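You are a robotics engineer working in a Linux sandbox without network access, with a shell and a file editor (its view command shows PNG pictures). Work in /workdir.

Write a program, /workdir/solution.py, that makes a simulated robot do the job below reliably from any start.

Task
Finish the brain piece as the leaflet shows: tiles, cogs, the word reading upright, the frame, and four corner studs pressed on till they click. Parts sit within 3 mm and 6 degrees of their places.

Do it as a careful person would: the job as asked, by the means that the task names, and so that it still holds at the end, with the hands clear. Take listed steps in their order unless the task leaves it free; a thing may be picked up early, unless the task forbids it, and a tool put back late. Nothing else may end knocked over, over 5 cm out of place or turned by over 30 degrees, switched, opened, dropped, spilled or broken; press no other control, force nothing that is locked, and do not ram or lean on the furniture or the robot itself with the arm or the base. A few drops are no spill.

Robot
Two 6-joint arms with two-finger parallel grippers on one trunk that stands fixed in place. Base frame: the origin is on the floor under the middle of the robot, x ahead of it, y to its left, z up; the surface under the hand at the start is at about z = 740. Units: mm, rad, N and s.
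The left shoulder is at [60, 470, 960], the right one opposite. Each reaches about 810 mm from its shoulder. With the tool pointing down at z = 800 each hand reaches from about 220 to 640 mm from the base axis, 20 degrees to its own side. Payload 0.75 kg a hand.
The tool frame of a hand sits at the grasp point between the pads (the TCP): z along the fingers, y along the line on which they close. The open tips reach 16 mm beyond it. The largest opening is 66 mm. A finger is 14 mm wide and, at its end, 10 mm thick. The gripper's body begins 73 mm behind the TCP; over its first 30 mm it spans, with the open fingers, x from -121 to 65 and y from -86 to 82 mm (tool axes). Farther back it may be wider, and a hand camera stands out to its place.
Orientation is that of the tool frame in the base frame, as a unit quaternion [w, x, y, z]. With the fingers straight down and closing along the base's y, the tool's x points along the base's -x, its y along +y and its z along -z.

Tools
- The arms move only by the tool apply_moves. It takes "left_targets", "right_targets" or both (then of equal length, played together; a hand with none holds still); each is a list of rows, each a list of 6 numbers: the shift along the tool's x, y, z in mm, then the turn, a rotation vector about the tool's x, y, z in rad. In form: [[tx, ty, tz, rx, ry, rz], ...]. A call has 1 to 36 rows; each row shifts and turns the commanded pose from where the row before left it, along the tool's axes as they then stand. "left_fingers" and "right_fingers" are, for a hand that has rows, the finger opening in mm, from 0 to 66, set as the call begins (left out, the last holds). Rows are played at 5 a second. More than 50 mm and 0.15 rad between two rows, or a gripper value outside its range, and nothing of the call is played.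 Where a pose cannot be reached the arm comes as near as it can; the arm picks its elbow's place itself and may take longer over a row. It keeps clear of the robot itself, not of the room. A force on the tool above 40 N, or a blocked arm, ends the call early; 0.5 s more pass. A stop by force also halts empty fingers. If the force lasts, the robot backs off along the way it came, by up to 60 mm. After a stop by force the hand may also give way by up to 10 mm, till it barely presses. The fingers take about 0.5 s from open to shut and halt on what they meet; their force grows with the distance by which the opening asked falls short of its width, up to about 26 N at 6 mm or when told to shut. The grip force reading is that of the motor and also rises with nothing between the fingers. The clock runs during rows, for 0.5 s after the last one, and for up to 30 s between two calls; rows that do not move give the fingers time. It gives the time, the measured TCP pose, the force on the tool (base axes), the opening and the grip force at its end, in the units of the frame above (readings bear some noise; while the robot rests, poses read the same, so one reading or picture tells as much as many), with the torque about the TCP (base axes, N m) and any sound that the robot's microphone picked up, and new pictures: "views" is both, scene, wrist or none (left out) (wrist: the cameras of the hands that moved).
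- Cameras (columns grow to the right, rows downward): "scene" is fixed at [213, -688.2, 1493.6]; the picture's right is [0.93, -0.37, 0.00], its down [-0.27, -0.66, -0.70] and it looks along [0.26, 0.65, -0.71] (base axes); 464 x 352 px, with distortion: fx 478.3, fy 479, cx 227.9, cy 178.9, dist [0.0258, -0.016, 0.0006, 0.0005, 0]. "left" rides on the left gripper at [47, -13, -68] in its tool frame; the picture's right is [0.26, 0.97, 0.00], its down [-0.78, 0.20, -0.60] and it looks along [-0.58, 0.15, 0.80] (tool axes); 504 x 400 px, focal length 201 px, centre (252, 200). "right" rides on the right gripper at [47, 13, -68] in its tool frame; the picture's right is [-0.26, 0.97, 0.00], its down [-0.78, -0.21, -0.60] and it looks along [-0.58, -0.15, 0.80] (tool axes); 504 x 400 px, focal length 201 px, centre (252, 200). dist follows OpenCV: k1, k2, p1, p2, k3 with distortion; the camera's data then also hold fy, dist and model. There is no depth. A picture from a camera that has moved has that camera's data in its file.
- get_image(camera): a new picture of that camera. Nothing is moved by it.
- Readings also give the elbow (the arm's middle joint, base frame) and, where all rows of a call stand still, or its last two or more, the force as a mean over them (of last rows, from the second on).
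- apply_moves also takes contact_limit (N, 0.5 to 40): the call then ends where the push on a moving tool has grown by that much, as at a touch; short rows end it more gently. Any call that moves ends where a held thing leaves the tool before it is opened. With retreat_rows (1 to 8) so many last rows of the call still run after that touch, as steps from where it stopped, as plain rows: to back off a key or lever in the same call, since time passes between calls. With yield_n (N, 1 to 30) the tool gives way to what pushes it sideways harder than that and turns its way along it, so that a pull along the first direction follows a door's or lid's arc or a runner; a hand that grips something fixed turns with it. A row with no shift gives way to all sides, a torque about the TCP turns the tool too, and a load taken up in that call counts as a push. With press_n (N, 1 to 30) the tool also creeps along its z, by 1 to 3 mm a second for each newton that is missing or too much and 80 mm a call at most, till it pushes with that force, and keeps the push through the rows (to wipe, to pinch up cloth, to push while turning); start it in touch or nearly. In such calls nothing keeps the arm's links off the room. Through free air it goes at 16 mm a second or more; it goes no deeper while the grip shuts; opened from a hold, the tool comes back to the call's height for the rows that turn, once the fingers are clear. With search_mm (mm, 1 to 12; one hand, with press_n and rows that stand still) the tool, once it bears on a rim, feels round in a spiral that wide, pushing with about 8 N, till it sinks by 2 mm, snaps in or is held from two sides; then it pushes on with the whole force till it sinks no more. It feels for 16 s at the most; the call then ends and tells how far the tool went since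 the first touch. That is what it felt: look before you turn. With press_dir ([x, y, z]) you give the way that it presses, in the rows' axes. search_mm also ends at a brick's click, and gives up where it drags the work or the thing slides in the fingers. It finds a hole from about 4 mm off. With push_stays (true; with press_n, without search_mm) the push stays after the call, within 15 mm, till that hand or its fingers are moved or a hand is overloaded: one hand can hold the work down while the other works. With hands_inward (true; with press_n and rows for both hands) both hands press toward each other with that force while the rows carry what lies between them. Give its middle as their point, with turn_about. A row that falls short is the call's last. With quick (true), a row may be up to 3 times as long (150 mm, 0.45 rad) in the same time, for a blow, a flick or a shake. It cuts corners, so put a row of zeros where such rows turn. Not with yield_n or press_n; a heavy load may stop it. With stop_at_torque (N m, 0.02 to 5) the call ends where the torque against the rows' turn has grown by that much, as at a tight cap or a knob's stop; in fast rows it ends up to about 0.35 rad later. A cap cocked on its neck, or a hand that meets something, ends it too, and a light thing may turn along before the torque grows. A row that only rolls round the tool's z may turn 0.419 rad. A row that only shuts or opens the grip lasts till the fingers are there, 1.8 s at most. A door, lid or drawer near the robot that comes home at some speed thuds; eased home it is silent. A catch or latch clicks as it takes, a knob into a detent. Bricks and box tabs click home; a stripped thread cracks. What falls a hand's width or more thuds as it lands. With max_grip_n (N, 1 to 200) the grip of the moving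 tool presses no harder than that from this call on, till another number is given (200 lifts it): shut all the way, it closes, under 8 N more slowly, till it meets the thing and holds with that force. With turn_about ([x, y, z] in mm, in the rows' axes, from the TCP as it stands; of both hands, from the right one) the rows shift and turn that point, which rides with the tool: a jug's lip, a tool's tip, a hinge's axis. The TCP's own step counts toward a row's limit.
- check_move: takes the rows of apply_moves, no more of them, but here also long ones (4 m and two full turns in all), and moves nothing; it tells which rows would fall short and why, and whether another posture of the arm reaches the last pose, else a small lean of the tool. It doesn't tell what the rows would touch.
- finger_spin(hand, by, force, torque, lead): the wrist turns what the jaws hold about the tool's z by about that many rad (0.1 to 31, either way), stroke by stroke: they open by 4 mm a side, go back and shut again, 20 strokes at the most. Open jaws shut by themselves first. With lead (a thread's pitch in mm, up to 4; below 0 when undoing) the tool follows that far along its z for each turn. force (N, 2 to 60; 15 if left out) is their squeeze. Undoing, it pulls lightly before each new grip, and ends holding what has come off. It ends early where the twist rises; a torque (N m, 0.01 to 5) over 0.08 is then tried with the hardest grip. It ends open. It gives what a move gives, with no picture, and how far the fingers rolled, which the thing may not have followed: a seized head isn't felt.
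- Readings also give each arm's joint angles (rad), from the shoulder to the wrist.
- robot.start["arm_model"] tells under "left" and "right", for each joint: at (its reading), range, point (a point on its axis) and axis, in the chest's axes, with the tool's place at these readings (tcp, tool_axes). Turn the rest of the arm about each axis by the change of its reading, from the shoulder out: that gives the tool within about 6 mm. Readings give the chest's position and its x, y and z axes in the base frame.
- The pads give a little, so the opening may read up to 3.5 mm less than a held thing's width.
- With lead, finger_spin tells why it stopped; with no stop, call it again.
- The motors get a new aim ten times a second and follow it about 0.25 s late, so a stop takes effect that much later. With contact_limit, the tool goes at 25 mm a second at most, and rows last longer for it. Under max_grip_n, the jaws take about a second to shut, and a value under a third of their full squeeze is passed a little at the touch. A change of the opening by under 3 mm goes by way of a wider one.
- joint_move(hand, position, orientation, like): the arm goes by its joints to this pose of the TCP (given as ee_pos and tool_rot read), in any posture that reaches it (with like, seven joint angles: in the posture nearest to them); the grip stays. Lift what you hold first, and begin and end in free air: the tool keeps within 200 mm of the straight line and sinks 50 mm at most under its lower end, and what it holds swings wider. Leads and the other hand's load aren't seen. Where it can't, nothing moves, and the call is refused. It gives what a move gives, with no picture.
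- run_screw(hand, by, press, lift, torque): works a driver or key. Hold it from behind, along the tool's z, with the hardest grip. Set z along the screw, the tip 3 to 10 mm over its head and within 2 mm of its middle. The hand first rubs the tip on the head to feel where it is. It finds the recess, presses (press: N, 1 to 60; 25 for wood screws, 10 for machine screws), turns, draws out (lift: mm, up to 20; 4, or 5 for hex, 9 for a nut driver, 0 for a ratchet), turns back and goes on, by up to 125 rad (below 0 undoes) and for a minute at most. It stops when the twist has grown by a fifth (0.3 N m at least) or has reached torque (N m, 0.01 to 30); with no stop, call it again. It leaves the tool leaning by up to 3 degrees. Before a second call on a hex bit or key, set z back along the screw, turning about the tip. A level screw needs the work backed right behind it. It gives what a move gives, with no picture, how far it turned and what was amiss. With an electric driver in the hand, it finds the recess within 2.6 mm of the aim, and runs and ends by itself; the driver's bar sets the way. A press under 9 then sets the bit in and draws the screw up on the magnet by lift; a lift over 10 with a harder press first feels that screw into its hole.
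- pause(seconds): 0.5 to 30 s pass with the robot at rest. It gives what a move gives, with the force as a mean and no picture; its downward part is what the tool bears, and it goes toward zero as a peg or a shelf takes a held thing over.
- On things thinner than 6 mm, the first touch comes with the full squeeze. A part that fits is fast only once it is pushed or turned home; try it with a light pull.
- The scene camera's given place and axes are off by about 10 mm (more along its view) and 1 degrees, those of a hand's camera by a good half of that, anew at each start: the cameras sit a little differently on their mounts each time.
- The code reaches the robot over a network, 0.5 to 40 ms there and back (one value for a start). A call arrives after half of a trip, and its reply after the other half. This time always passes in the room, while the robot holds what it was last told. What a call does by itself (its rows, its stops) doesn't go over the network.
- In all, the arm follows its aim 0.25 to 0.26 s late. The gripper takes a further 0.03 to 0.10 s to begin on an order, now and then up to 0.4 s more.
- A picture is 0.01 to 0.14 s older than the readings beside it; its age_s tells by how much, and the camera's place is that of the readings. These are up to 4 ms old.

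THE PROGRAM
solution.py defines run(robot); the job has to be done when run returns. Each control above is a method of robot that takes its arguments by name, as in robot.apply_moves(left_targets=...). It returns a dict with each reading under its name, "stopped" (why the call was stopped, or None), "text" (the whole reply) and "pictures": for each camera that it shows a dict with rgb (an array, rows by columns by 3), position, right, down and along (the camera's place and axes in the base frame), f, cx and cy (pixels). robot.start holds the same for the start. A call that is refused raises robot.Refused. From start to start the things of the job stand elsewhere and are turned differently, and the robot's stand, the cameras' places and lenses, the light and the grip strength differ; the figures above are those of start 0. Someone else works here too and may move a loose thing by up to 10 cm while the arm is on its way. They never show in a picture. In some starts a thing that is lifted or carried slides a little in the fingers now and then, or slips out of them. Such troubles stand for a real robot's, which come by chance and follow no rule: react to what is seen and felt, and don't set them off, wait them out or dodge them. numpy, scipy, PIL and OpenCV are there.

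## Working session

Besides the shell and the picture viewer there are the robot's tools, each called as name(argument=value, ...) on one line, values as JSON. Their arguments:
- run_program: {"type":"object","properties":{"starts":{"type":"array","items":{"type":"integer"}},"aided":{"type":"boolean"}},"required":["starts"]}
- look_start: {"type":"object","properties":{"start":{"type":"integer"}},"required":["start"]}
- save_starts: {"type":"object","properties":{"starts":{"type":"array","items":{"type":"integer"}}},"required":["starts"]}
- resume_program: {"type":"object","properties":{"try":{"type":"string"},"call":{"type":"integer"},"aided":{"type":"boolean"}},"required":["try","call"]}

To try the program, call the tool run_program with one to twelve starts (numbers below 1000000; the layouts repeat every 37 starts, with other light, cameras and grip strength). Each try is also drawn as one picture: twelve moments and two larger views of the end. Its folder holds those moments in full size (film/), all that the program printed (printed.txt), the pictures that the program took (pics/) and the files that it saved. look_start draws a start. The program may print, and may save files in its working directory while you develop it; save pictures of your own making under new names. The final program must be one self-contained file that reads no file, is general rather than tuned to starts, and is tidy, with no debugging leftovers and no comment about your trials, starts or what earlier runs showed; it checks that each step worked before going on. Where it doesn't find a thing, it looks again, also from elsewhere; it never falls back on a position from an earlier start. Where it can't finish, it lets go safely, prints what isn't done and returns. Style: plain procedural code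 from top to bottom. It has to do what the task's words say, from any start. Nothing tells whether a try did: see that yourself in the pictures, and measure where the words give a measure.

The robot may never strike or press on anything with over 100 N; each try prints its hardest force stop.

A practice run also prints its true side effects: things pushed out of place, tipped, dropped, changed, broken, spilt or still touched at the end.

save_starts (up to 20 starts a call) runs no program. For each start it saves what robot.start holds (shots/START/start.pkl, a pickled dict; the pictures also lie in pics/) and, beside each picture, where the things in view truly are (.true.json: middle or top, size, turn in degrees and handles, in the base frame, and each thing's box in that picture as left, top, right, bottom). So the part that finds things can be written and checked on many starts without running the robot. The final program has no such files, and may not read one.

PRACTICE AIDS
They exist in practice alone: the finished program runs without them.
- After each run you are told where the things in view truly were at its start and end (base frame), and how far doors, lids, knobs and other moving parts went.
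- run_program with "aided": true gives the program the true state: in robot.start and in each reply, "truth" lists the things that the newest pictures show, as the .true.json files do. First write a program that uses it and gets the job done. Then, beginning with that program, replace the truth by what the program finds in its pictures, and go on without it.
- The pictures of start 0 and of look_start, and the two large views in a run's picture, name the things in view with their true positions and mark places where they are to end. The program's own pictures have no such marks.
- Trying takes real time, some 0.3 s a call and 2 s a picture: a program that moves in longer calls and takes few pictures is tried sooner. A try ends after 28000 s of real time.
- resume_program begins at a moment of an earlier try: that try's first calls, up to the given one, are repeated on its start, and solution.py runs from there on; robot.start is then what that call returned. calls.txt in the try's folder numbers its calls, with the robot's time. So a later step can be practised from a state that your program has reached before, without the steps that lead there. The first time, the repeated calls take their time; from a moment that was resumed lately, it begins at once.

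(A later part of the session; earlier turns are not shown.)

```bash
cd /workdir; cat src/10_geometry.py src/20_arm.py
```

```text
"""Builds the brain piece: tiles, cogs, word, frame bars and corner studs.

The hand cameras measure everything. Known shapes are fitted to the edges in their pictures; the
panel serves as the target on which each arm is calibrated. Poses are 4x4 matrices, in mm and rad.
"""
from itertools import product

import cv2
import numpy as np
from scipy.spatial import ConvexHull
from scipy.spatial.transform import Rotation

HANDS = ("left", "right")
SIDE = {"left": 1.0, "right": -1.0}
DEG = np.pi / 180
UP = np.array([0.0, 0.0, 1.0])


# ---------------------------------------------------------------- poses

def pose(rot=np.eye(3), place=(0, 0, 0)):
    out = np.eye(4)
    out[:3, :3] = rot
    out[:3, 3] = place
    return out


def inverse(frame):
    return pose(frame[:3, :3].T, -frame[:3, :3].T @ frame[:3, 3])


def carry(frame, points):
    return np.asarray(points, float) @ frame[:3, :3].T + frame[:3, 3]


def shift(x, y, z):
    return pose(place=(x, y, z))


def twist(step):
    """The pose of a shift followed by a rotation vector."""
    return pose(cv2.Rodrigues(np.array(step[3:], float))[0], step[:3])


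def untwist(frame):
    return np.r_[frame[:3, 3], Rotation.from_matrix(frame[:3, :3]).as_rotvec()]


def rot_x(a):
    return np.array([[1, 0, 0], [0, np.cos(a), -np.sin(a)], [0, np.sin(a), np.cos(a)]])


def rot_y(a):
    return np.array([[np.cos(a), 0, np.sin(a)], [0, 1, 0], [-np.sin(a), 0, np.cos(a)]])


def rot_z(a):
    return np.array([[np.cos(a), -np.sin(a), 0], [np.sin(a), np.cos(a), 0], [0, 0, 1]])


def level(x, y, z, yaw):
    return pose(rot_z(yaw), (x, y, z))


def yaw_of(frame):
    return np.arctan2(frame[1, 0], frame[0, 0])


def tilt_of(frame):
    return np.arccos(np.clip(frame[2, 2], -1, 1))


def wrap(angle, period=2 * np.pi):
    return (angle + period / 2) % period - period / 2


def unit(vectors):
    return vectors / (np.linalg.norm(vectors, axis=-1, keepdims=True) + 1e-12)


def tool_rot(heading, lean):
    """Fingers down, their tips leaning toward the heading, which is also where the camera looks."""
    return rot_z(heading) @ rot_y(-lean) @ np.diag([-1.0, 1.0, -1.0])


def heading_of(tool):
    return np.arctan2(-tool[0, 1], tool[1, 1])


def frame_shift_matrix(frame):
    """Turns a small twist given in a frame into the same motion given in its parent."""
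    rot, place = frame[:3, :3], frame[:3, 3]
    return np.block([[rot, np.cross(place, rot.T).T], [np.zeros((3, 3)), rot]])


# ---------------------------------------------------------------- the arms

UPPER_ARM = np.array([60.0, 0.0, 300.0])
FOREARM = 300.0
HAND_LENGTH = 199.7
WRIST_TO_TOOL = np.array([[0, 0, 1], [0, 1, 0], [-1, 0, 0.0]])
MOST_REACH = 601.0
MOUNT = {"left": twist([47.5, -12.6, -68.0, -0.5443, -0.4190, 1.2650]),
         "right": twist([47.5, 12.6, -68.3, -0.4482, -0.5835, 1.7594])}
# How far an aim must lie below or above a joint's angle before friction lets the joint move.
DEAD_BAND = np.array([[-2, -50, -16, -2, -3, -3], [2, -6, -1, 2, 3, 3]]) * 1e-3
STIFFNESS = np.array([200, 150, 200, 40, 100, 30])
# Spread of an arm's errors: joint zeros, camera mount, shoulder pose, sag, link lengths.
ARM_SPREAD = np.r_[np.array([1, 1, 1.5, 3, 3, 3]) * DEG, [6, 6, 8], [0.6 * DEG] * 3,
                   [3, 3, 3], [0.25 * DEG] * 3, [0.4 * DEG] * 4, [0.7] * 2]


def shoulder(hand):
    return np.array([60.0, 470.0 * SIDE[hand], 960.0])


def azimuth(hand, place):
    away = place - shoulder(hand)
    return np.arctan2(away[1], away[0])


def forward(hand, joints, longer=(0, 0)):
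    upper = rot_z(joints[0]) @ rot_y(joints[1])
    fore = upper @ rot_y(joints[2])
    wrist = fore @ rot_x(joints[3]) @ rot_y(joints[4]) @ rot_x(joints[5])
    place = (shoulder(hand) + upper @ (UPPER_ARM + longer[0] * UP) + fore[:, 0] * (FOREARM + longer[1])
             + wrist[:, 0] * HAND_LENGTH)
    return pose(wrist @ WRIST_TO_TOOL, place)


def wrist_of(hand, tools):
    return tools[..., :3, 3] - HAND_LENGTH * tools[..., :3, 2] - shoulder(hand)


def wrist_reach(hand, tools):
    return np.linalg.norm(wrist_of(hand, tools), axis=-1)


def backward(hand, tools):
    """The joint angles of a tool pose, or of an array of them."""
    wrist, far, upper = wrist_of(hand, tools), wrist_reach(hand, tools), np.linalg.norm(UPPER_ARM)
    crank = np.arctan2(UPPER_ARM[0], UPPER_ARM[2])
    at_shoulder = np.arccos(np.clip((upper ** 2 + far ** 2 - FOREARM ** 2) / (2 * upper * far), -1, 1))
    at_elbow = np.arccos(np.clip((upper ** 2 + FOREARM ** 2 - far ** 2) / (2 * upper * FOREARM), -1, 1))
    swing = np.arctan2(wrist[..., 1], wrist[..., 0])
    lift = np.pi / 2 - np.arcsin(wrist[..., 2] / far) - at_shoulder - crank
    bend = np.pi / 2 - at_elbow + crank
    undo_forearm = Rotation.from_euler("zy", -np.stack([swing, lift + bend], -1).reshape(-1, 2)).as_matrix()
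    rest = undo_forearm.reshape(tools[..., :3, :3].shape) @ tools[..., :3, :3] @ WRIST_TO_TOOL.T
    return np.stack([swing, lift, bend, np.arctan2(rest[..., 1, 0], -rest[..., 2, 0]),
                     np.arccos(np.clip(rest[..., 0, 0], -1, 1)), np.arctan2(rest[..., 0, 1], rest[..., 0, 2])], -1)


def true_tool(hand, joints, errors):
    """Where the tool truly is at these joint readings."""
    pitch = joints[1] + joints[2]
    hand_lever = np.cos(pitch) * np.cos(joints[4]) - np.sin(pitch) * np.sin(joints[4]) * np.cos(joints[3])
    load = [0.7 * np.sin(joints[1] + 0.2) + 0.5 * np.cos(pitch), np.cos(pitch) + 0.3 * hand_lever,
            -np.cos(pitch) * np.sin(joints[4]) * np.sin(joints[3]), hand_lever]
    tool = forward(hand, joints + errors[:6] + np.r_[0, errors[18:22] * load, 0], errors[22:24])
    base = pose(place=shoulder(hand))
    return base @ twist(errors[12:18]) @ inverse(base) @ tool


def camera_mount(hand, errors):
    return MOUNT[hand] @ twist(errors[6:12])


def joints_for(job, hand, tool):
    """The joint readings at which the tool truly has this pose."""
    aim = tool
    for _ in range(4):
        joints = backward(hand, aim)
        aim = forward(hand, joints) @ inverse(true_tool(hand, joints, job[hand]["errors"])) @ tool
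    return backward(hand, aim)


def tool_now(job, hand):
    return true_tool(hand, job[hand]["joints"], job[hand]["errors"])


def read_pose(reply, hand):
    w, x, y, z = reply[hand + "_tool_rot"]
    rot = Rotation.from_quat([x, y, z, w]).as_matrix()
    return pose(rot, reply[hand + "_ee_pos"])


def take_readings(job, reply):
    for hand in HANDS:
        job[hand]["joints"] = backward(hand, read_pose(reply, hand))
        job[hand]["width"] = reply[hand + "_width"]
    job["reply"] = reply
    job["clicked"] |= any(sound in str(reply.get("heard")) for sound in ("snap", "click"))
    if reply.get("heard"): note("HEARD", reply["heard"])  #DBG


def reset_aim(job, hand):
    """Gives the arm an aim that is known exactly, a little above where it stands."""
    aim = shift(0, 0, 12) @ read_pose(job["reply"], hand)
    x, y, z, w = Rotation.from_matrix(aim[:3, :3]).as_quat().tolist()
    take_readings(job, job["robot"].joint_move(hand=hand, position=aim[:3, 3].tolist(), orientation=[w, x, y, z],
                                               like=job["reply"][hand + "_joint angles"]))
    job[hand]["aim"] = aim


def send(job, hand, aims, opening=None, look=False, **options):
    """Plays a list of aims as rows; a look returns the hand camera's view at their end."""
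    arm, rows = job[hand], [] if aims else [[0.0] * 6] * 2
    for target in aims:
        step = untwist(inverse(arm["aim"]) @ target)
        pieces = int(max(np.linalg.norm(step[:3]) / 48, np.linalg.norm(step[3:]) / 0.145)) + 1
        for left in range(pieces, 0, -1):
            row = untwist(inverse(arm["aim"]) @ target) / left
            rows.append([float(value) for value in row])
            arm["aim"] = arm["aim"] @ twist(row)
    if opening is not None:
        options[hand + "_fingers"] = float(np.clip(opening, 0, 66))
    for first in range(0, len(rows), 36):
        last = first + 36 >= len(rows)
        reply = job["robot"].apply_moves(**{hand + "_targets": rows[first:first + 36]}, **options,
                                         views="wrist" if look and last else "none")
        take_readings(job, reply)
        if reply["stopped"]:
            note("STOPPED", reply["stopped"], reply["text"])  #DBG
            print("The", hand, "arm was stopped:", reply["stopped"])
            arm["aim"] = read_pose(reply, hand)
            if "measured one" not in reply["text"]:
                reset_aim(job, hand)
            break
    if look:
        if hand not in reply["pictures"]:
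            reply = job["robot"].get_image(camera=hand)
        return make_view(job, hand, reply["pictures"][hand])


def follow(job, hand, path, rest=2, **options):
    """Moves through joint readings, aiming past each by the dead band of the way that the joint turns."""
    arm = job[hand]
    band, before, aims = arm["band"], arm["joints"], []
    way = np.zeros(6)
    for joints in path:
        way = np.where(abs(joints - before) > 3e-4, np.sign(joints - before), way)
        offset = band.mean(0) + way * (band[1] - band[0]) / 2
        aims.append(forward(hand, joints + offset))
        before = joints
    view = send(job, hand, aims + aims[-1:] * rest, **options)
    short = path[-1] - arm["joints"]
    if not job["reply"]["stopped"] and abs(short).max() < 0.04:
        band += 0.3 * short * [1 - 0.7 * (way > 0), 1 - 0.7 * (way < 0)]
    return view


def glide(hand, start, end, stride=35.0):
    """Tool poses along a straight line, turning the way round that the wrist allows."""
    headings = [wrap(heading_of(tool) - azimuth(hand, tool[:3, 3])) + azimuth(hand, tool[:3, 3])
                for tool in (start, end)]
    first, last = (rot_z(-heading) @ tool[:3, :3] for heading, tool in zip(headings, (start, end)))
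    tip = Rotation.from_matrix(first.T @ last).as_rotvec()
    turn = np.hypot(headings[1] - headings[0], np.linalg.norm(tip))
    count = int(max(np.linalg.norm(end[:3, 3] - start[:3, 3]) / stride, turn / 0.125)) + 1
    tools = []
    for part in np.arange(1, count + 1) / count:
        rot = rot_z(headings[0] + part * (headings[1] - headings[0])) @ first @ cv2.Rodrigues(part * tip)[0]
        tool = pose(rot, start[:3, 3] + part * (end[:3, 3] - start[:3, 3]))
        excess = wrist_reach(hand, tool) - MOST_REACH
        if excess > 0 and part < 1:
            tool[:2, 3] -= excess * unit(wrist_of(hand, tool)[:2])
        tools.append(tool)
    return tools


def move(job, hand, tools, stride=35.0, **options):
    """Moves the tool in straight lines through true poses, slowing down at each."""
    path, start = [job[hand]["joints"]], tool_now(job, hand)
    for tool in tools:
        path += [joints_for(job, hand, step) for step in glide(hand, start, tool, stride)]
        if abs(path[-1] - path[-2]).max() > 0.012:
            path[-1:] = [path[-2] + part * (path[-1] - path[-2]) for part in (0.6, 0.9, 1)]
        start = tool
    return follow(job, hand, path[1:], **options)


# ---------------------------------------------------------------- fine motion

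# Fine motion uses the joints with little play: swing, shoulder, wrist pitch and the hand's own turn.
STEERED = [0, 1, 4, 5]
PLAY = np.array([2.5, 0, 0, 0, 5, 5]) * 1e-3
LEAST_REVERSAL = np.array([0.4, 0, 0, 0, 3, 1.5]) * 1e-3
TOUCH, LIGHT_PUSH = 2.0, 3.0


def joint_slopes(job, hand, point):
    """How a point of the tool shifts, and how the tool turns, as each joint turns."""
    tool, *others = (forward(hand, job[hand]["joints"] + step) for step in np.vstack([np.zeros(6), 1e-5 * np.eye(6)]))
    return np.array([np.r_[carry(other, point) - carry(tool, point), untwist(other @ inverse(tool))[3:]]
                     for other in others]).T / 1e-5


def joint_torques(job, hand):
    """What each motor bears beyond the arm's own weight, in N m."""
    slopes, reply = joint_slopes(job, hand, -HAND_LENGTH * UP), job["reply"]
    return -np.r_[slopes[:3, :3].T @ reply[hand + "_force"] / 1000, slopes[3:, 3:].T @ reply[hand + "_moment"]]


def torques_for(job, hand, point, force):
    """The torques with which a point of the tool presses straight down."""
    return -force * joint_slopes(job, hand, point)[2] / 1000 + np.eye(6)[1] * job[hand]["drag"]


def push_of(job, hand):
    """How hard the tool presses down, in N beyond the shoulder's friction."""
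    return (joint_torques(job, hand)[1] - job[hand]["drag"]) / -joint_slopes(job, hand, np.zeros(3))[2, 1] * 1000


def turn_joints(job, hand, steps, **options):
    """Aims at each of these offsets from the joints' present aims."""
    aim = backward(hand, job[hand]["aim"])
    return send(job, hand, [forward(hand, aim + step) for step in steps], **options)


def bear(job, hand, torques, parts=(1,)):
    """Changes the aim so that the arm's middle joints bear these torques."""
    step = (torques - joint_torques(job, hand)) / STIFFNESS * [0, 1, 1, 1, 1, 0]
    turn_joints(job, hand, [part * step for part in parts])


def fine_step(job, hand, point, offset, yaw):
    """The change of aim that shifts a point of the tool and turns it about the vertical."""
    step = -0.5 * joint_torques(job, hand) / STIFFNESS
    step[STEERED] = np.linalg.solve(joint_slopes(job, hand, point)[[0, 1, 2, 5]][:, STEERED], np.r_[offset, yaw])
    return step


def remaining(job, hand, carried, goal):
    """The shift and the turn about the vertical that would take a frame on the tool to its goal."""
    now = tool_now(job, hand) @ carried
    return goal[:3, 3] - now[:3, 3], untwist(goal @ inverse(now))[5]


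def lower(job, hand, carried, goal, stride, free=0.0, slant=np.zeros(2)):
    """Lowers a frame that rides with the tool to a goal in short steps; returns the height that is left.

    It is steered onto a line through the goal while it is higher than free, and stops where it touches.
    """
    arm, way = job[hand], np.array([0, 1, 0, 0, -1, 0])
    for _ in range(30):
        miss, yaw = remaining(job, hand, carried, goal)
        height, aside, push = -miss[2], miss[:2] - slant * miss[2], push_of(job, hand)
        note("    lower %.1f push %.1f" % (height, push), rot_z(-arm["joints"][0])[:2, :2] @ aside, "%.2f" % (yaw / DEG), joint_torques(job, hand), "tilt %.1f" % (tilt_of(inverse(goal) @ tool_now(job, hand) @ carried) / DEG))  #DBG
        if height < 0.7 or push > TOUCH + 2 * (height > free + 6) or np.linalg.norm(aside) > 15:
            break
        if height > free + 4:
            arm["drag"] += 0.15 * np.clip(joint_torques(job, hand)[1] - arm["drag"], -0.4, 0.8)
        down, gain = min(stride, height + 0.3, max((height - free) / 2.5, 2.2)), 0.6 * (height > free + 0.3)
        step = fine_step(job, hand, carried[:3, 3], np.r_[gain * aside - slant * down, -down], gain * yaw)
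        step[(step * way < 0) & (abs(step) < LEAST_REVERSAL)] = 0
        before, way = way, np.where(step == 0, way, np.sign(step))
        turn_joints(job, hand, [step + (way - before) * PLAY / 2])
    return height


def feel(job, hand, carried, goal, aside, swing):
    """Rubs a frame lightly to and fro over its goal, while it drifts to a line that lies aside of it."""
    miss, yaw = remaining(job, hand, carried, goal)
    point, across = carried[:3, 3], rot_z(job[hand]["joints"][0])[:, 1]
    drift = fine_step(job, hand, point, (miss + aside * across) * [1, 1, 0], yaw)
    drift[1] = (torques_for(job, hand, point, LIGHT_PUSH) - joint_torques(job, hand))[1] / STIFFNESS[1]
    note("    feel %.1f %.3f" % (aside, swing), drift * 1e3)  #DBG
    beats = np.arange(1, 13)
    steps = np.outer(beats / 12, drift)
    steps[:, 4] += swing * np.sin(beats * np.pi / 2)
    steps[:, 5] += swing * np.sin(beats * np.pi / 3) * 0.7
    turn_joints(job, hand, steps)
```

```bash
cd /workdir; cat src/75_hand.py
```

```text
# ---------------------------------------------------------------- getting about

CARRY_Z = 803.0


def raised(frame, height):
    return shift(0, 0, height) @ frame


def travel(job, hand, tool, load=(), drop=0, **options):
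    """Moves to a pose by the shortest of a few routes that is clear; the load lists points that ride along."""
    park(job, HANDS[1 - HANDS.index(hand)])
    job[hand]["parked"] = False
    points = np.vstack([hand_points(66.0, 0), *load])
    heights, start, routes = height_maps(job)["wide"], tool_now(job, hand), []
    for higher, back in product((0, 40, 90), (0, 60, 120, 200)):
        stops = [raised(end, max(CARRY_Z + higher - carry(end, points)[:, 2].min(), least))
                 for end, least in ((start, 0), (tool, drop))]
        stops[1:1] = [shift(-back, 0, 0) @ stop for stop in stops if back]
        steps = np.array([step for ends in zip(stops, stops[1:]) for step in glide(hand, *ends, 15)])
        swept = carry_all(steps, points)
        brushing = np.maximum(look_up(heights, swept) + 6 - swept[..., 2], 0).max(1).sum()
        routes.append((5 * brushing + 100 * (~within_limits(hand, steps, MOST_REACH + 4)).sum() + higher + back, stops))
    stops = min(routes, key=lambda route: route[0])[1]
    note("  travel", hand, "%.0f" % min(route[0] for route in routes), tool[:3, 3])  #DBG
    return move(job, hand, [stop for stop in stops if min(abs(stop - end).max() for end in (start, tool)) > 3] + [tool],
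                **options)


def park(job, hand):
    if not job[hand]["parked"]:
        travel(job, hand, mirrored(hand, *REST))
        reset_aim(job, hand)
    job[hand]["parked"] = True


def viewpoints(job, thing):
    """A hand and two poses side by side from which its camera sees a part well."""
    kind, middle, best = thing["kind"], middle_of(thing), (np.inf,)
    world, length = height_maps(job, thing), kind["size"][0]
    marks = middle + np.outer(np.linspace(-0.5, 0.5, 7) * length, thing["pose"][:3, 0])
    for hand, far in product(HANDS, (75, 120)):
        rots = [tool_rot(azimuth(hand, middle) + turn * DEG, lean * DEG)
                for turn in range(-75, 76, 15) for lean in range(-10, 46, 5)]
        tools = np.array([[pose(rot, middle - rot @ (22, aside, far + 0.45 * length)) for rot in rots] for aside in (-45, 45)])
        local = (marks - tools[..., None, :3, 3]) @ tools[..., :3, :3]
        unseen = hidden(MOUNT[hand][:3, 3], local.reshape(-1, 3), finger_solids(66.0), 3).reshape(local.shape[:-1])
        unseen |= ~in_picture(job[hand]["lens"], carry(inverse(MOUNT[hand]), local), 15)
        rays = middle + unit(carry_all(tools, MOUNT[hand][None, :3, 3]) - middle) * np.arange(15, 90, 5)[:, None]
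        covered = (look_up(world["near"], rays) > rays[..., 2]).any(-1)
        costs = (tool_costs(world, hand, tools, 66.0, 0) + 8 * unseen.mean(-1) + 6 * covered).sum(0)
        costs = varied(job, costs)
        cost = costs.min() + far / 20 + job[hand]["parked"] + np.linalg.norm(middle - shoulder(hand)) / 100
        if cost < best[0]:
            best = (cost, hand, list(tools[:, np.argmin(costs)]))
    return best[1:]


def look_at(job, thing):
    """Two close views of a thing, or none if no hand gets to see it."""
    found = viewpoints(job, thing)
    if not found:
        return []
    hand, (first, second) = found
    return [travel(job, hand, first, opening=66, look=True), move(job, hand, [second], look=True)]


def inspect(job, thing):
    """Measures a part closely where it was spotted; False if it isn't there."""
    views = look_at(job, thing)
    known = bool(views) and recognise(job, thing, views)
    note("  inspect", thing["kind"]["name"], known, "%.2f" % thing.get("match", 0), middle_of(thing), "tilt %.0f yaw %.0f" % (tilt_of(thing["pose"]) / DEG, yaw_of(thing["pose"]) / DEG), thing.get("askew"))  #DBG
    for view in views: snap(job, "inspect", view, [(thing["pose"], thing["kind"])])  #DBG
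    return known


# ---------------------------------------------------------------- picking up

def still_there(job, thing, view):
    """Corrects a part's pose by a view from just above it; False if the view doesn't show it there."""
    fit = fit_shape(thing["kind"], thing["pose"], [sight_of(job, view, built(job))], thing["pose"],
                    held_to([1.5, 1.5, 1.0, 0.7 * DEG, 0.7 * DEG, 1.5 * DEG]), (7, 5, 4, 3, 2, 2))
    note("  hover %.2f n %d" % (fit["match"], fit["count"]), fit["pose"][:3, 3] - thing["pose"][:3, 3], untwist(inverse(thing["pose"]) @ fit["pose"])[3:] / DEG)  #DBG
    snap(job, "hover", view, [(fit["pose"], thing["kind"])], built(job))  #DBG
    if fit["match"] > 0.35:
        thing["pose"] = fit["pose"]
    return fit["match"] > 0.35


def holding(job, hand):
    return job[hand]["width"] > 8


def held_pose(job, hold):
    return tool_now(job, hold["hand"]) @ hold["pose"]


def measure_held(job, hold, view):
    """Fits the pose of the held part in the tool frame, where it may have slid; False if it isn't seen there."""
    kind, before = hold["kind"], hold["pose"]
    _, camera, blocks, margin = sight_of(job, view, built(job), 0.7)
    sights = [(view, inverse(view_tool(job, view)) @ camera, blocks, margin)]
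    to_tool = frame_shift_matrix(shift(*-TIP) @ before)
    stiffness = to_tool.T @ held_to([1.0, 0.4, 0.6, 0.6 * DEG, 1.0 * DEG, 0.6 * DEG]) @ to_tool
    if kind["turns"] == ROUND:
        stiffness[5, :] /= 6
        stiffness[:, 5] /= 6
    fit = fit_shape(kind, before, sights, before, stiffness, (6, 4, 3, 2, 2))
    if fit["match"] < max(hold.get("match", 0) - 0.15, 0.45):
        swings = np.arange(-4, 5) * min(2.5 / kind["size"][0], 4 * DEG)
        frames = [pose(rot_y(swing), TIP) @ shift(*-TIP) @ before for swing in swings]
        shifts = np.array(list(product(np.arange(-8, 8.1), [0], np.arange(-6, 8.1))))
        slid = locate(kind, frames, shifts, sights, stiffness * 0.3)
        note("  slid? %.2f -> %.2f" % (fit["match"], slid["match"]))  #DBG
        fit = slid if slid["match"] > fit["match"] + 0.12 else fit
    note("  held %.2f n %d w %.1f" % (fit["match"], fit["count"], view["width"]), untwist(fit["pose"] @ inverse(before))[3:] / DEG, fit["pose"][:3, 3] - before[:3, 3])  #DBG
    snap(job, "held", view, [(view_tool(job, view) @ fit["pose"], kind)], built(job))  #DBG
    if fit["match"] > 0.35:
        hold.update(pose=fit["pose"], match=fit["match"])
    return fit["match"] > 0.35 and holding(job, hold["hand"])


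def let_go(job, hand, opening):
    bear(job, hand, np.zeros(6))
    send(job, hand, [], opening=opening)
    move(job, hand, [raised(tool_now(job, hand), 35)], stride=12)


def pick(job, thing, plan):
    """Takes a part; returns how it is held, or None with the hand empty and clear of it."""
    hand, grasp, kind = plan["hand"], plan["grasp"], thing["kind"]
    up = (thing["pose"] @ resting_frame(thing))[:3, 2]
    above, opening = shift(*20 * up), min(plan["width"] + 2 * plan["gap"], 66)
    view = travel(job, hand, raised(above @ thing["pose"] @ grasp, 30), opening=66, look=True)
    if not still_there(job, thing, view):
        return None
    view = move(job, hand, [above @ thing["pose"] @ grasp], opening=opening, look=True)
    if not still_there(job, thing, view):
        return None
    tool = thing["pose"] @ grasp
    left = lower(job, hand, shift(*TIP), tool @ shift(*TIP), 4.5, 0, up[:2] / up[2])
    if left < 4:
        bear(job, hand, np.zeros(6))
        send(job, hand, [], opening=0)
    note("  closed w %.1f of %.1f" % (job[hand]["width"], plan["width"]), carry(inverse(tool_now(job, hand)) @ tool, TIP) - TIP, job["reply"][hand + "_grasp_force"])  #DBG
    if left >= 4 or not holding(job, hand):
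        let_go(job, hand, opening)
        return None
    hold = {"hand": hand, "kind": kind, "pose": inverse(tool_now(job, hand)) @ thing["pose"], "origin": tool}
    hold["pose"][1, 3] -= carry(hold["pose"] @ grasp, TIP)[1]
    measure_held(job, hold, move(job, hand, [raised(above @ tool, 15)], look=True))
    return hold


# ---------------------------------------------------------------- putting down

def load_of(hold):
    half = hold["kind"]["size"] / 2
    return carry(hold["pose"], list(product(np.linspace(-half[0], half[0], 9), (-half[1], half[1]), (0, 2 * half[2]))))


def set_down(job, hold, tool):
    """Puts the held part on the ground; returns it as it should now lie, or None if it was lost on the way."""
    hand, kind = hold["hand"], hold["kind"]
    view = travel(job, hand, raised(tool, 20), load_of(hold), 20, look=True)
    if not holding(job, hand):
        return None
    measure_held(job, hold, view)
    corners = carry(tool @ hold["pose"], kind["corners"])
    lower(job, hand, np.eye(4), raised(tool, (ground_at(job, *corners[:, :2].T) - corners[:, 2]).max() - 1), 6, 1)
    thing = {"kind": kind, "pose": held_pose(job, hold), "laid": True}
    let_go(job, hand, min(job[hand]["width"] + 11, 66))
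    return thing


def put_aside(job, hold):
    """Sets the held part down on the nearest handy spot."""
    hand, world = hold["hand"], height_maps(job)
    tools = free_spots(world, hold["kind"]) @ inverse(hold["pose"])
    costs = (tool_costs(world, hand, raised(tools, 2), job[hand]["width"], 5)
             + np.linalg.norm(tools[:, :3, 3] - tool_now(job, hand)[:3, 3], axis=1) / 100)
    return set_down(job, hold, tools[np.argmin(costs)] if np.isfinite(costs).any() else hold["origin"])


# ---------------------------------------------------------------- fitting parts into their places

# How far aside of the goal each round of feeling leads, and how widely the wrist swings in it.
SEARCH = [(0.8, 0.012), (-0.8, 0.016), (1.8, 0.02), (-1.8, 0.022), (0.5, 0.026)]
SEATED = 2.5


def measure_panel(job, views, hold=None):
    """The panel's pose as these views show it, or None. The panel can slide, so the job's pose follows it."""
    others = built(job)[1:] + ([(held_pose(job, hold), hold["kind"])] if hold else [])
    sights, start = [sight_of(job, view, others) for view in views], job["panel"]
    to_tool = frame_shift_matrix(inverse(view_tool(job, views[-1])) @ start)
    stiffness = to_tool.T @ held_to([2.0, 2.0, 1.2] + [0.4 * DEG] * 3) @ to_tool
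    fit = fit_shape(job["panel shape"], start, sights, start, stiffness, (7, 5, 4, 3, 2, 2))
    if fit["match"] < 0.7:
        frames = [start @ level(0, 0, 0, turn * DEG) for turn in np.arange(-9, 10, 1.5)]
        slid = locate(job["panel shape"], frames, shift_grid(24, 1.5), sights, stiffness)
        note("  panel slid? %.2f -> %.2f" % (fit["match"], slid["match"]))  #DBG
        fit = slid if slid["match"] > fit["match"] + 0.15 else fit
    at = carry(inverse(start), view_tool(job, views[-1])[:3, 3])  #DBG
    note("  panel %.2f n %d" % (fit["match"], fit["count"]), carry(fit["pose"], at) - carry(job["panel"], at), untwist(inverse(job["panel"]) @ fit["pose"])[3:] / DEG, fit["pose"][:2, 3])  #DBG
    snap(job, "panel", views[-1], [(fit["pose"], job["panel shape"])], others)  #DBG
    if fit["match"] < 0.55 or fit["count"] < 12:
        return None
    shift_panel(job, fit["pose"])
    return fit["pose"]


def nearest_turn(kind, goal, frame):
    """The goal, turned by the part's symmetry to lie nearest to a pose."""
    turn = yaw_of(inverse(goal) @ frame)
    return goal @ level(0, 0, 0, turn if kind["turns"] == ROUND else turn - wrap(turn, 2 * np.pi / kind["turns"]))


def lift_of(kind, frame, goal):
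    """How far above its seat the highest part of a part's underside is."""
    base = kind["corners"] * ([1, 1, 0] if kind["turns"] != ROUND else [0.2, 0.2, 0])
    return carry(inverse(goal) @ frame, base)[:, 2].max()


def hover(job, hold, place, toward):
    """Brings the held part over its place; returns that place as the hand sees it, or None."""
    hand, kind = hold["hand"], hold["kind"]
    for _ in range(3):
        goal = nearest_turn(kind, job["panel"] @ place, toward)
        view = travel(job, hand, raised(goal, kind["entry"] + 26) @ inverse(hold["pose"]), load_of(hold), 20, look=True)
        if not measure_held(job, hold, view):
            return None
        panel = measure_panel(job, [view], hold)
        if panel is None:
            return None
        goal = nearest_turn(kind, panel @ place, held_pose(job, hold))
        off = inverse(goal) @ held_pose(job, hold)
        if np.linalg.norm(off[:2, 3]) < 5 and tilt_of(off) < 1.3 * DEG:
            break
    return goal


def sink(job, hold, goal, height, free):
    """Lowers the held part to a height above its seat, feeling for the way where it is blocked.

    Returns how high it stays. Above the free height it is steered to the goal, below that it is guided.
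    """
    hand, kind = hold["hand"], hold["kind"]
    for search in SEARCH + [None]:
        frame = held_pose(job, hold)
        slope = lift_of(kind, frame, goal) - (inverse(goal) @ frame)[2, 3]
        target = raised(nearest_turn(kind, goal, frame), height - min(slope, 2))
        lower(job, hand, hold["pose"], target, 3.5, free - height + min(slope, 2))
        measure_held(job, hold, send(job, hand, [], look=True))
        frame = held_pose(job, hold)
        left = lift_of(kind, frame, goal)
        note("  left %.1f tilt %.1f" % (left, tilt_of(inverse(goal) @ frame) / DEG), (inverse(goal) @ frame)[:3, 3])  #DBG
        if left < max(height + 2.2, SEATED) or job["clicked"] or not search or not holding(job, hand):
            return left
        if tilt_of(inverse(goal) @ frame) > 6 * DEG:
            return left
        feel(job, hand, hold["pose"], nearest_turn(kind, goal, frame), *search)


def press_home(job, hold):
    """Presses the held stud straight down, harder and harder till it clicks."""
    hand = hold["hand"]
    for force in (6, 10, 14, 18, 23, 28):
        if job["clicked"] or job["reply"]["stopped"]:
            break
        bear(job, hand, torques_for(job, hand, hold["pose"][:3, 3], force), (0.4, 0.7, 1, 1))
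        note("  pressed", force, held_pose(job, hold)[:3, 3], "push %.1f" % push_of(job, hand), joint_torques(job, hand), torques_for(job, hand, hold["pose"][:3, 3], force))  #DBG
    return job["clicked"]


def insert(job, hold, place, toward):
    """Guides the held part into its place; True once it is in far enough to be let go."""
    hand, kind, entry = hold["hand"], hold["kind"], hold["kind"]["entry"]
    for attempt in range(3):
        goal, job["clicked"] = hover(job, hold, place, toward), False
        if goal is None:
            return False
        left = sink(job, hold, goal, entry - 4.5, entry)
        if left < entry - 2:
            left = sink(job, hold, goal, 1 if kind["name"] == "stud" else -1.5, entry)
        if kind["name"] == "stud":
            if left < entry - 2.5 and press_home(job, hold):
                return True
        elif left < SEATED + 1 or (attempt and left < entry - 3):
            return True
        bear(job, hand, np.zeros(6))
        move(job, hand, [raised(tool_now(job, hand), entry + 15 - left)], stride=8)
    return False


def check_seat(job, thing, place):
    """Looks at a part that was let go in its place and measures it; True if it is seated."""
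    kind, views = thing["kind"], look_at(job, thing)
    panel = measure_panel(job, views) if views else None
    goal = nearest_turn(kind, (job["panel"] if panel is None else panel) @ place, thing["pose"])
    sights = [sight_of(job, view, built(job)) for view in views]
    stiffness = held_to([2, 2, 3, 4 * DEG, 4 * DEG, 6 * DEG])
    starts = [raised(goal, height) for height in (0, 4, 8)] + [thing["pose"]]
    turns = np.arange(3) * 13 * DEG if "cog" in kind["name"] else [0]
    fits = [fit_shape(kind, frame, sights, frame, stiffness, (5, 4, 3, 2, 2))
            for frame in [start @ level(0, 0, 0, turn) for start in starts for turn in turns]]
    offs = [inverse(nearest_turn(kind, goal, fit["pose"])) @ fit["pose"] for fit in fits]
    seated = [lift_of(kind, off, np.eye(4)) < SEATED and np.linalg.norm(off[:2, 3]) < 2.5 for off in offs]
    best = np.argmax([fit["match"] + 0.05 * good for fit, good in zip(fits, seated)])
    thing.update(pose=fits[best]["pose"], measured=fits[best]["match"] > LEAST_MATCH)
    note("  check %.2f n %d" % (fits[best]["match"], fits[best]["count"]), seated[best], "lift %.1f" % lift_of(kind, offs[best], np.eye(4)), untwist(offs[best]) * [1, 1, 1, 57, 57, 57], np.array([fit["match"] for fit in fits]))  #DBG
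    for view in views: snap(job, "check", view, [(thing["pose"], kind)], built(job))  #DBG
    return job["clicked"] if kind["name"] == "stud" else thing["measured"] and seated[best]
```

```bash
cd /workdir; cat src/90_main.py src/35_parts.py
```

```text
# ---------------------------------------------------------------- the job

def first_look(job):
    """Calibrates both arms and maps the table; False if the panel or the furniture isn't found."""
    views = {}
    for hand in HANDS:
        move(job, hand, [mirrored(hand, *REST)])
        reset_aim(job, hand)
    for hand in HANDS:
        views[hand] = survey(job, hand)
        job[hand].update(parked=True, lens=views[hand][0])
        if not (measure_fingers(job, hand, views[hand]) and learn_arm(job, hand, [views[hand][i] for i in (2, 3, 1, 4, 5, 0)])):
            return False
    for hand in HANDS:
        balance_colours(job, hand, views[hand])
    found = find_furniture(job, views["left"] + views["right"])
    detect(job, views["left"] + views["right"])
    note("SURVEY", found, job["panel"][:2, 3], yaw_of(job["panel"]) / DEG, [(t["kind"]["name"], "%.2f" % t["score"], *t["pose"][:2, 3].astype(int).tolist()) for t in job["loose"]])  #DBG
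    return found


def look_again(job):
    """Finds the panel and the loose parts anew."""
    for hand in HANDS:
        park(job, hand)
    job["surveys"] += 1
    views = survey(job, "left") + survey(job, "right")
    if measure_panel(job, views[2:4]) is None:
        score, frame = max((spot_panel(job, view, yaw_of(job["panel"]) + np.arange(-30, 31, 3) * DEG) for view in views),
                           key=lambda found: found[0])
        if score > 0.35:
            shift_panel(job, frame)
            measure_panel(job, views[2:4])
    detect(job, views)
    note("SURVEY", job["panel"][:2, 3], yaw_of(job["panel"]) / DEG, [(t["kind"]["name"], "%.2f" % t["score"], *t["pose"][:2, 3].astype(int).tolist()) for t in job["loose"]])  #DBG


def take_from_list(job, name, goal):
    """The spotted part of this kind that lies nearest to the goal, or None."""
    alike = [thing for thing in job["loose"] if thing["kind"]["name"] == name]
    nearest = min(alike, key=lambda thing: np.linalg.norm(thing["pose"][:2, 3] - goal[:2, 3]), default=None)
    job["loose"] = [thing for thing in job["loose"] if thing is not nearest]
    return nearest


def do_step(job, name, place):
    """Fetches a part of this kind and seats it in its place; False if that fails again and again."""
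    thing, job["setbacks"] = None, 0
    for _ in range(14):
        thing = thing or take_from_list(job, name, job["panel"] @ place)
        if not thing:
            look_again(job)
            continue
        if not (thing.pop("measured", False) or inspect(job, thing)):
            job["mistaken"].append(name)
            thing, job["setbacks"] = None, job["setbacks"] + 1
            continue
        plan = plan_move(job, thing, job["panel"] @ place)
        if plan: note("  plan", plan["hand"], "final", plan["final"], "gap", plan["gap"], "rough", plan["rough"], "lean %.0f %.0f" % (180 - tilt_of(thing["pose"] @ plan["grasp"]) / DEG, 180 - tilt_of(plan["put"]) / DEG), "reach %.0f %.0f" % (wrist_reach(plan["hand"], thing["pose"] @ plan["grasp"]), wrist_reach(plan["hand"], plan["put"])), plan["put"][:3, 3])  #DBG
        hold = plan and pick(job, thing, plan)
        if hold and not plan["final"]:
            thing = set_down(job, hold, plan["put"])
            continue
        if hold and insert(job, hold, place, plan["put"] @ hold["pose"]):
            thing = {"kind": hold["kind"], "pose": held_pose(job, hold)}
            let_go(job, hold["hand"], min(plan["width"] + 5, 66))
            if check_seat(job, thing, place):
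                job["placed"].append(dict(thing, pose=nearest_turn(thing["kind"], job["panel"] @ place, thing["pose"])))
                return True
        elif hold:
            thing = put_aside(job, hold) if holding(job, hold["hand"]) else None
        job["setbacks"] += 1
    return False


def run(robot):
    robot = Logged(robot)  #DBG
    job = start_job(robot)
    if not first_look(job):
        print("The panel, the board or the leaflet wasn't found; nothing is done.")
        return
    for number, (name, place) in enumerate(STEPS):
        if number not in ONLY: continue  #DBG
        note("STEP", number, name); checkpoint(job, number)  #DBG
        if not do_step(job, name, place):
            print("Not done:", name)
    for hand in HANDS:
        park(job, hand)
    note("END", [job[hand]["band"] * 1e3 for hand in HANDS], [job[hand]["drag"] for hand in HANDS])  #DBG
# The steps in their order: the kind of part and its place on the panel.
STEPS = ([(name, level(*POCKETS[name], POCKET_Z, 0)) for name in ("red tile", "teal tile")]
         + [(name, level(*AXLES[name], COLLAR_Z, 0)) for name in ("small cog", "large cog")]
         + [("word", level(*SLOT, SLOT_Z, 0))]
         + [("teal bar", level(u, 0, 0, np.pi / 2)) for u in (-POST_AT, POST_AT)]
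         + [("red bar", level(0, v, 0, 0)) for v in (-POST_AT, POST_AT)]
         + [("stud", level(*corner, 18, 0)) for corner in CORNERS])


def block_shape(size, tint):
    corners = box_corners((-size[0] / 2, -size[1] / 2, 0), (size[0] / 2, size[1] / 2, size[2]))
    return shape(body_edges(corners, tint, 1.5), [corners])


def cog_shape(teeth, root, tip):
    tooth = np.array([[np.sqrt(root ** 2 - 2.2 ** 2), -2.2, 9], [tip, -1.25, 9], [tip, 1.25, 9],
                      [np.sqrt(root ** 2 - 2.2 ** 2), 2.2, 9]])
    rim = np.vstack([tooth @ rot_z(angle).T for angle in np.arange(teeth) * 2 * np.pi / teeth])
    samples = outline(rim, ANY) + outline(ring((0, 0), 3.45, 9, 14), DARK)
    return dict(shape(samples, [turned((0, 0), [(tip, 0), (tip, 9)], 16)]))


def bar_shape(tint, tab_low, tab_high):
    middle = box_corners((-76, -12, 0), (76, 12, 18))
    tabs = box_corners((-100, -12, tab_low), (100, 12, tab_high))
    samples = [sample for sample in body_edges(middle, tint, 4) if not tab_low <= sample[0][2] <= tab_high]
    samples += [sample for sample in body_edges(tabs, tint, 4) if abs(sample[0][0]) > 76 or sample[0][2] != 9]
    for end in (-POST_AT, POST_AT):
        samples += outline(ring((end, 0), 4.65, tab_high, 16), DARK)
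    return shape(samples, [middle, tabs])


def stud_shape():
    dome = [(9.4 * np.cos(angle), 8.5 + 7 * np.sin(angle)) for angle in np.linspace(0, 1.45, 6)]
    samples = body_edges(turned((0, 0), [(9.4, 0)] + dome, 24), GOLD, 1.5)
    samples = [sample[:5] + (False,) for sample in samples] + outline(ring((0, 0), 4.3, 0, 16)[::-1], DARK, 2, -UP)
    return shape(samples, [turned((0, 0), [(9.3, 0)] + dome[::2], 12)])


def mark(drawing, z, face):
    """What is drawn on a face (8 pixels a mm, light is 1) as points with their shades."""
    drawing = cv2.GaussianBlur(drawing, (0, 0), 4)[3::6, 3::6]
    rows, columns = np.indices(drawing.shape).reshape(2, -1) * 0.75
    return {"point": np.c_[columns - columns.mean(), rows.mean() - rows, np.full(rows.shape, z)],
            "shade": drawing.ravel(), "face": face}


def flower_mark(petals, radius):
    drawing = np.zeros((120, 120), np.float32)
    cv2.circle(drawing, (60, 60), 14, 0.6, -1)
    for x, y, _ in ring((60, 60), 4.7 * 8, 0, petals):
        cv2.circle(drawing, (round(x), round(y)), round(radius * 8), 1, -1)
    return mark(drawing, 17.0, UP)


def word_mark():
    drawing = np.ones((108, 432), np.float32)
    strokes = [(x, -4, x, 4, 2.3) for x in (-20, -12.2, -5.4, -0.4, 15.9)] + [
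        (-24.7, 4.7, 9, 4.7, 0.7), (10, 4.7, 23.5, 4.7, 0.5), (-23, -4.4, 6, -4.4, 0.5), (13.5, -4.4, 24.5, -4.4, 0.5),
        (-24.3, 4.5, -24.3, 2.6, 0.8), (-15.6, 4.5, -15.6, 2.6, 0.8), (-12, 0.3, -5, 0.3, 0.8), (4.5, -4, 4.5, 4, 0.8),
        (5.3, 4, 11, -3.6, 2.2), (11.4, -4, 11.4, 4, 0.8), (17, 0, 22.5, 4.6, 0.8), (18.7, 0.6, 22.8, -3.9, 2.1)]
    for x0, y0, x1, y1, thick in strokes:
        cv2.line(drawing, (round(216 + 8 * x0), round(54 - 8 * y0)), (round(216 + 8 * x1), round(54 - 8 * y1)), 0,
                 round(8 * thick))
    return mark(drawing, 15.0, UP)


def part_kinds():
    """Each kind's shape, size and tint, how many turns about z look alike, how low the fingertips
    may grip, how far it slides into its place, and its mark."""
    kinds = {
        "red tile": (block_shape((17, 17, 17), RED), (17, 17, 17), RED, 4, 8.5, PAPER_Z - POCKET_Z, flower_mark(4, 2.6)),
        "teal tile": (block_shape((17, 17, 17), TEAL), (17, 17, 17), TEAL, 4, 8.5, PAPER_Z - POCKET_Z, flower_mark(8, 1.4)),
        "small cog": (cog_shape(9, 12.6, 16.1), (32, 32, 9), LIGHT, ROUND, 1.8, 13.0, None),
        "large cog": (cog_shape(14, 20.6, 24.1), (48, 48, 9), GOLD, ROUND, 1.8, 13.0, None),
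        "word": (block_shape((60, 16, 15), ANY), (60, 16, 15), LIGHT, 1, 7.0, -SLOT_Z, word_mark()),
        "teal bar": (bar_shape(TEAL, 0, 9), (200, 24, 18), TEAL, 2, 7.0, POST_Z, None),
        "red bar": (bar_shape(RED, 9, 18), (200, 24, 18), RED, 2, 7.0, 18.0, None),
        "stud": (stud_shape(), (19, 19, 15.5), GOLD, ROUND, 2.0, POST_Z - 18, None)}
    return {name: dict(model, name=name, size=np.array(size, float), colour=colour, turns=turns, grip=grip,
                       entry=entry, mark=drawn)
            for name, (model, size, colour, turns, grip, entry, drawn) in kinds.items()}
```

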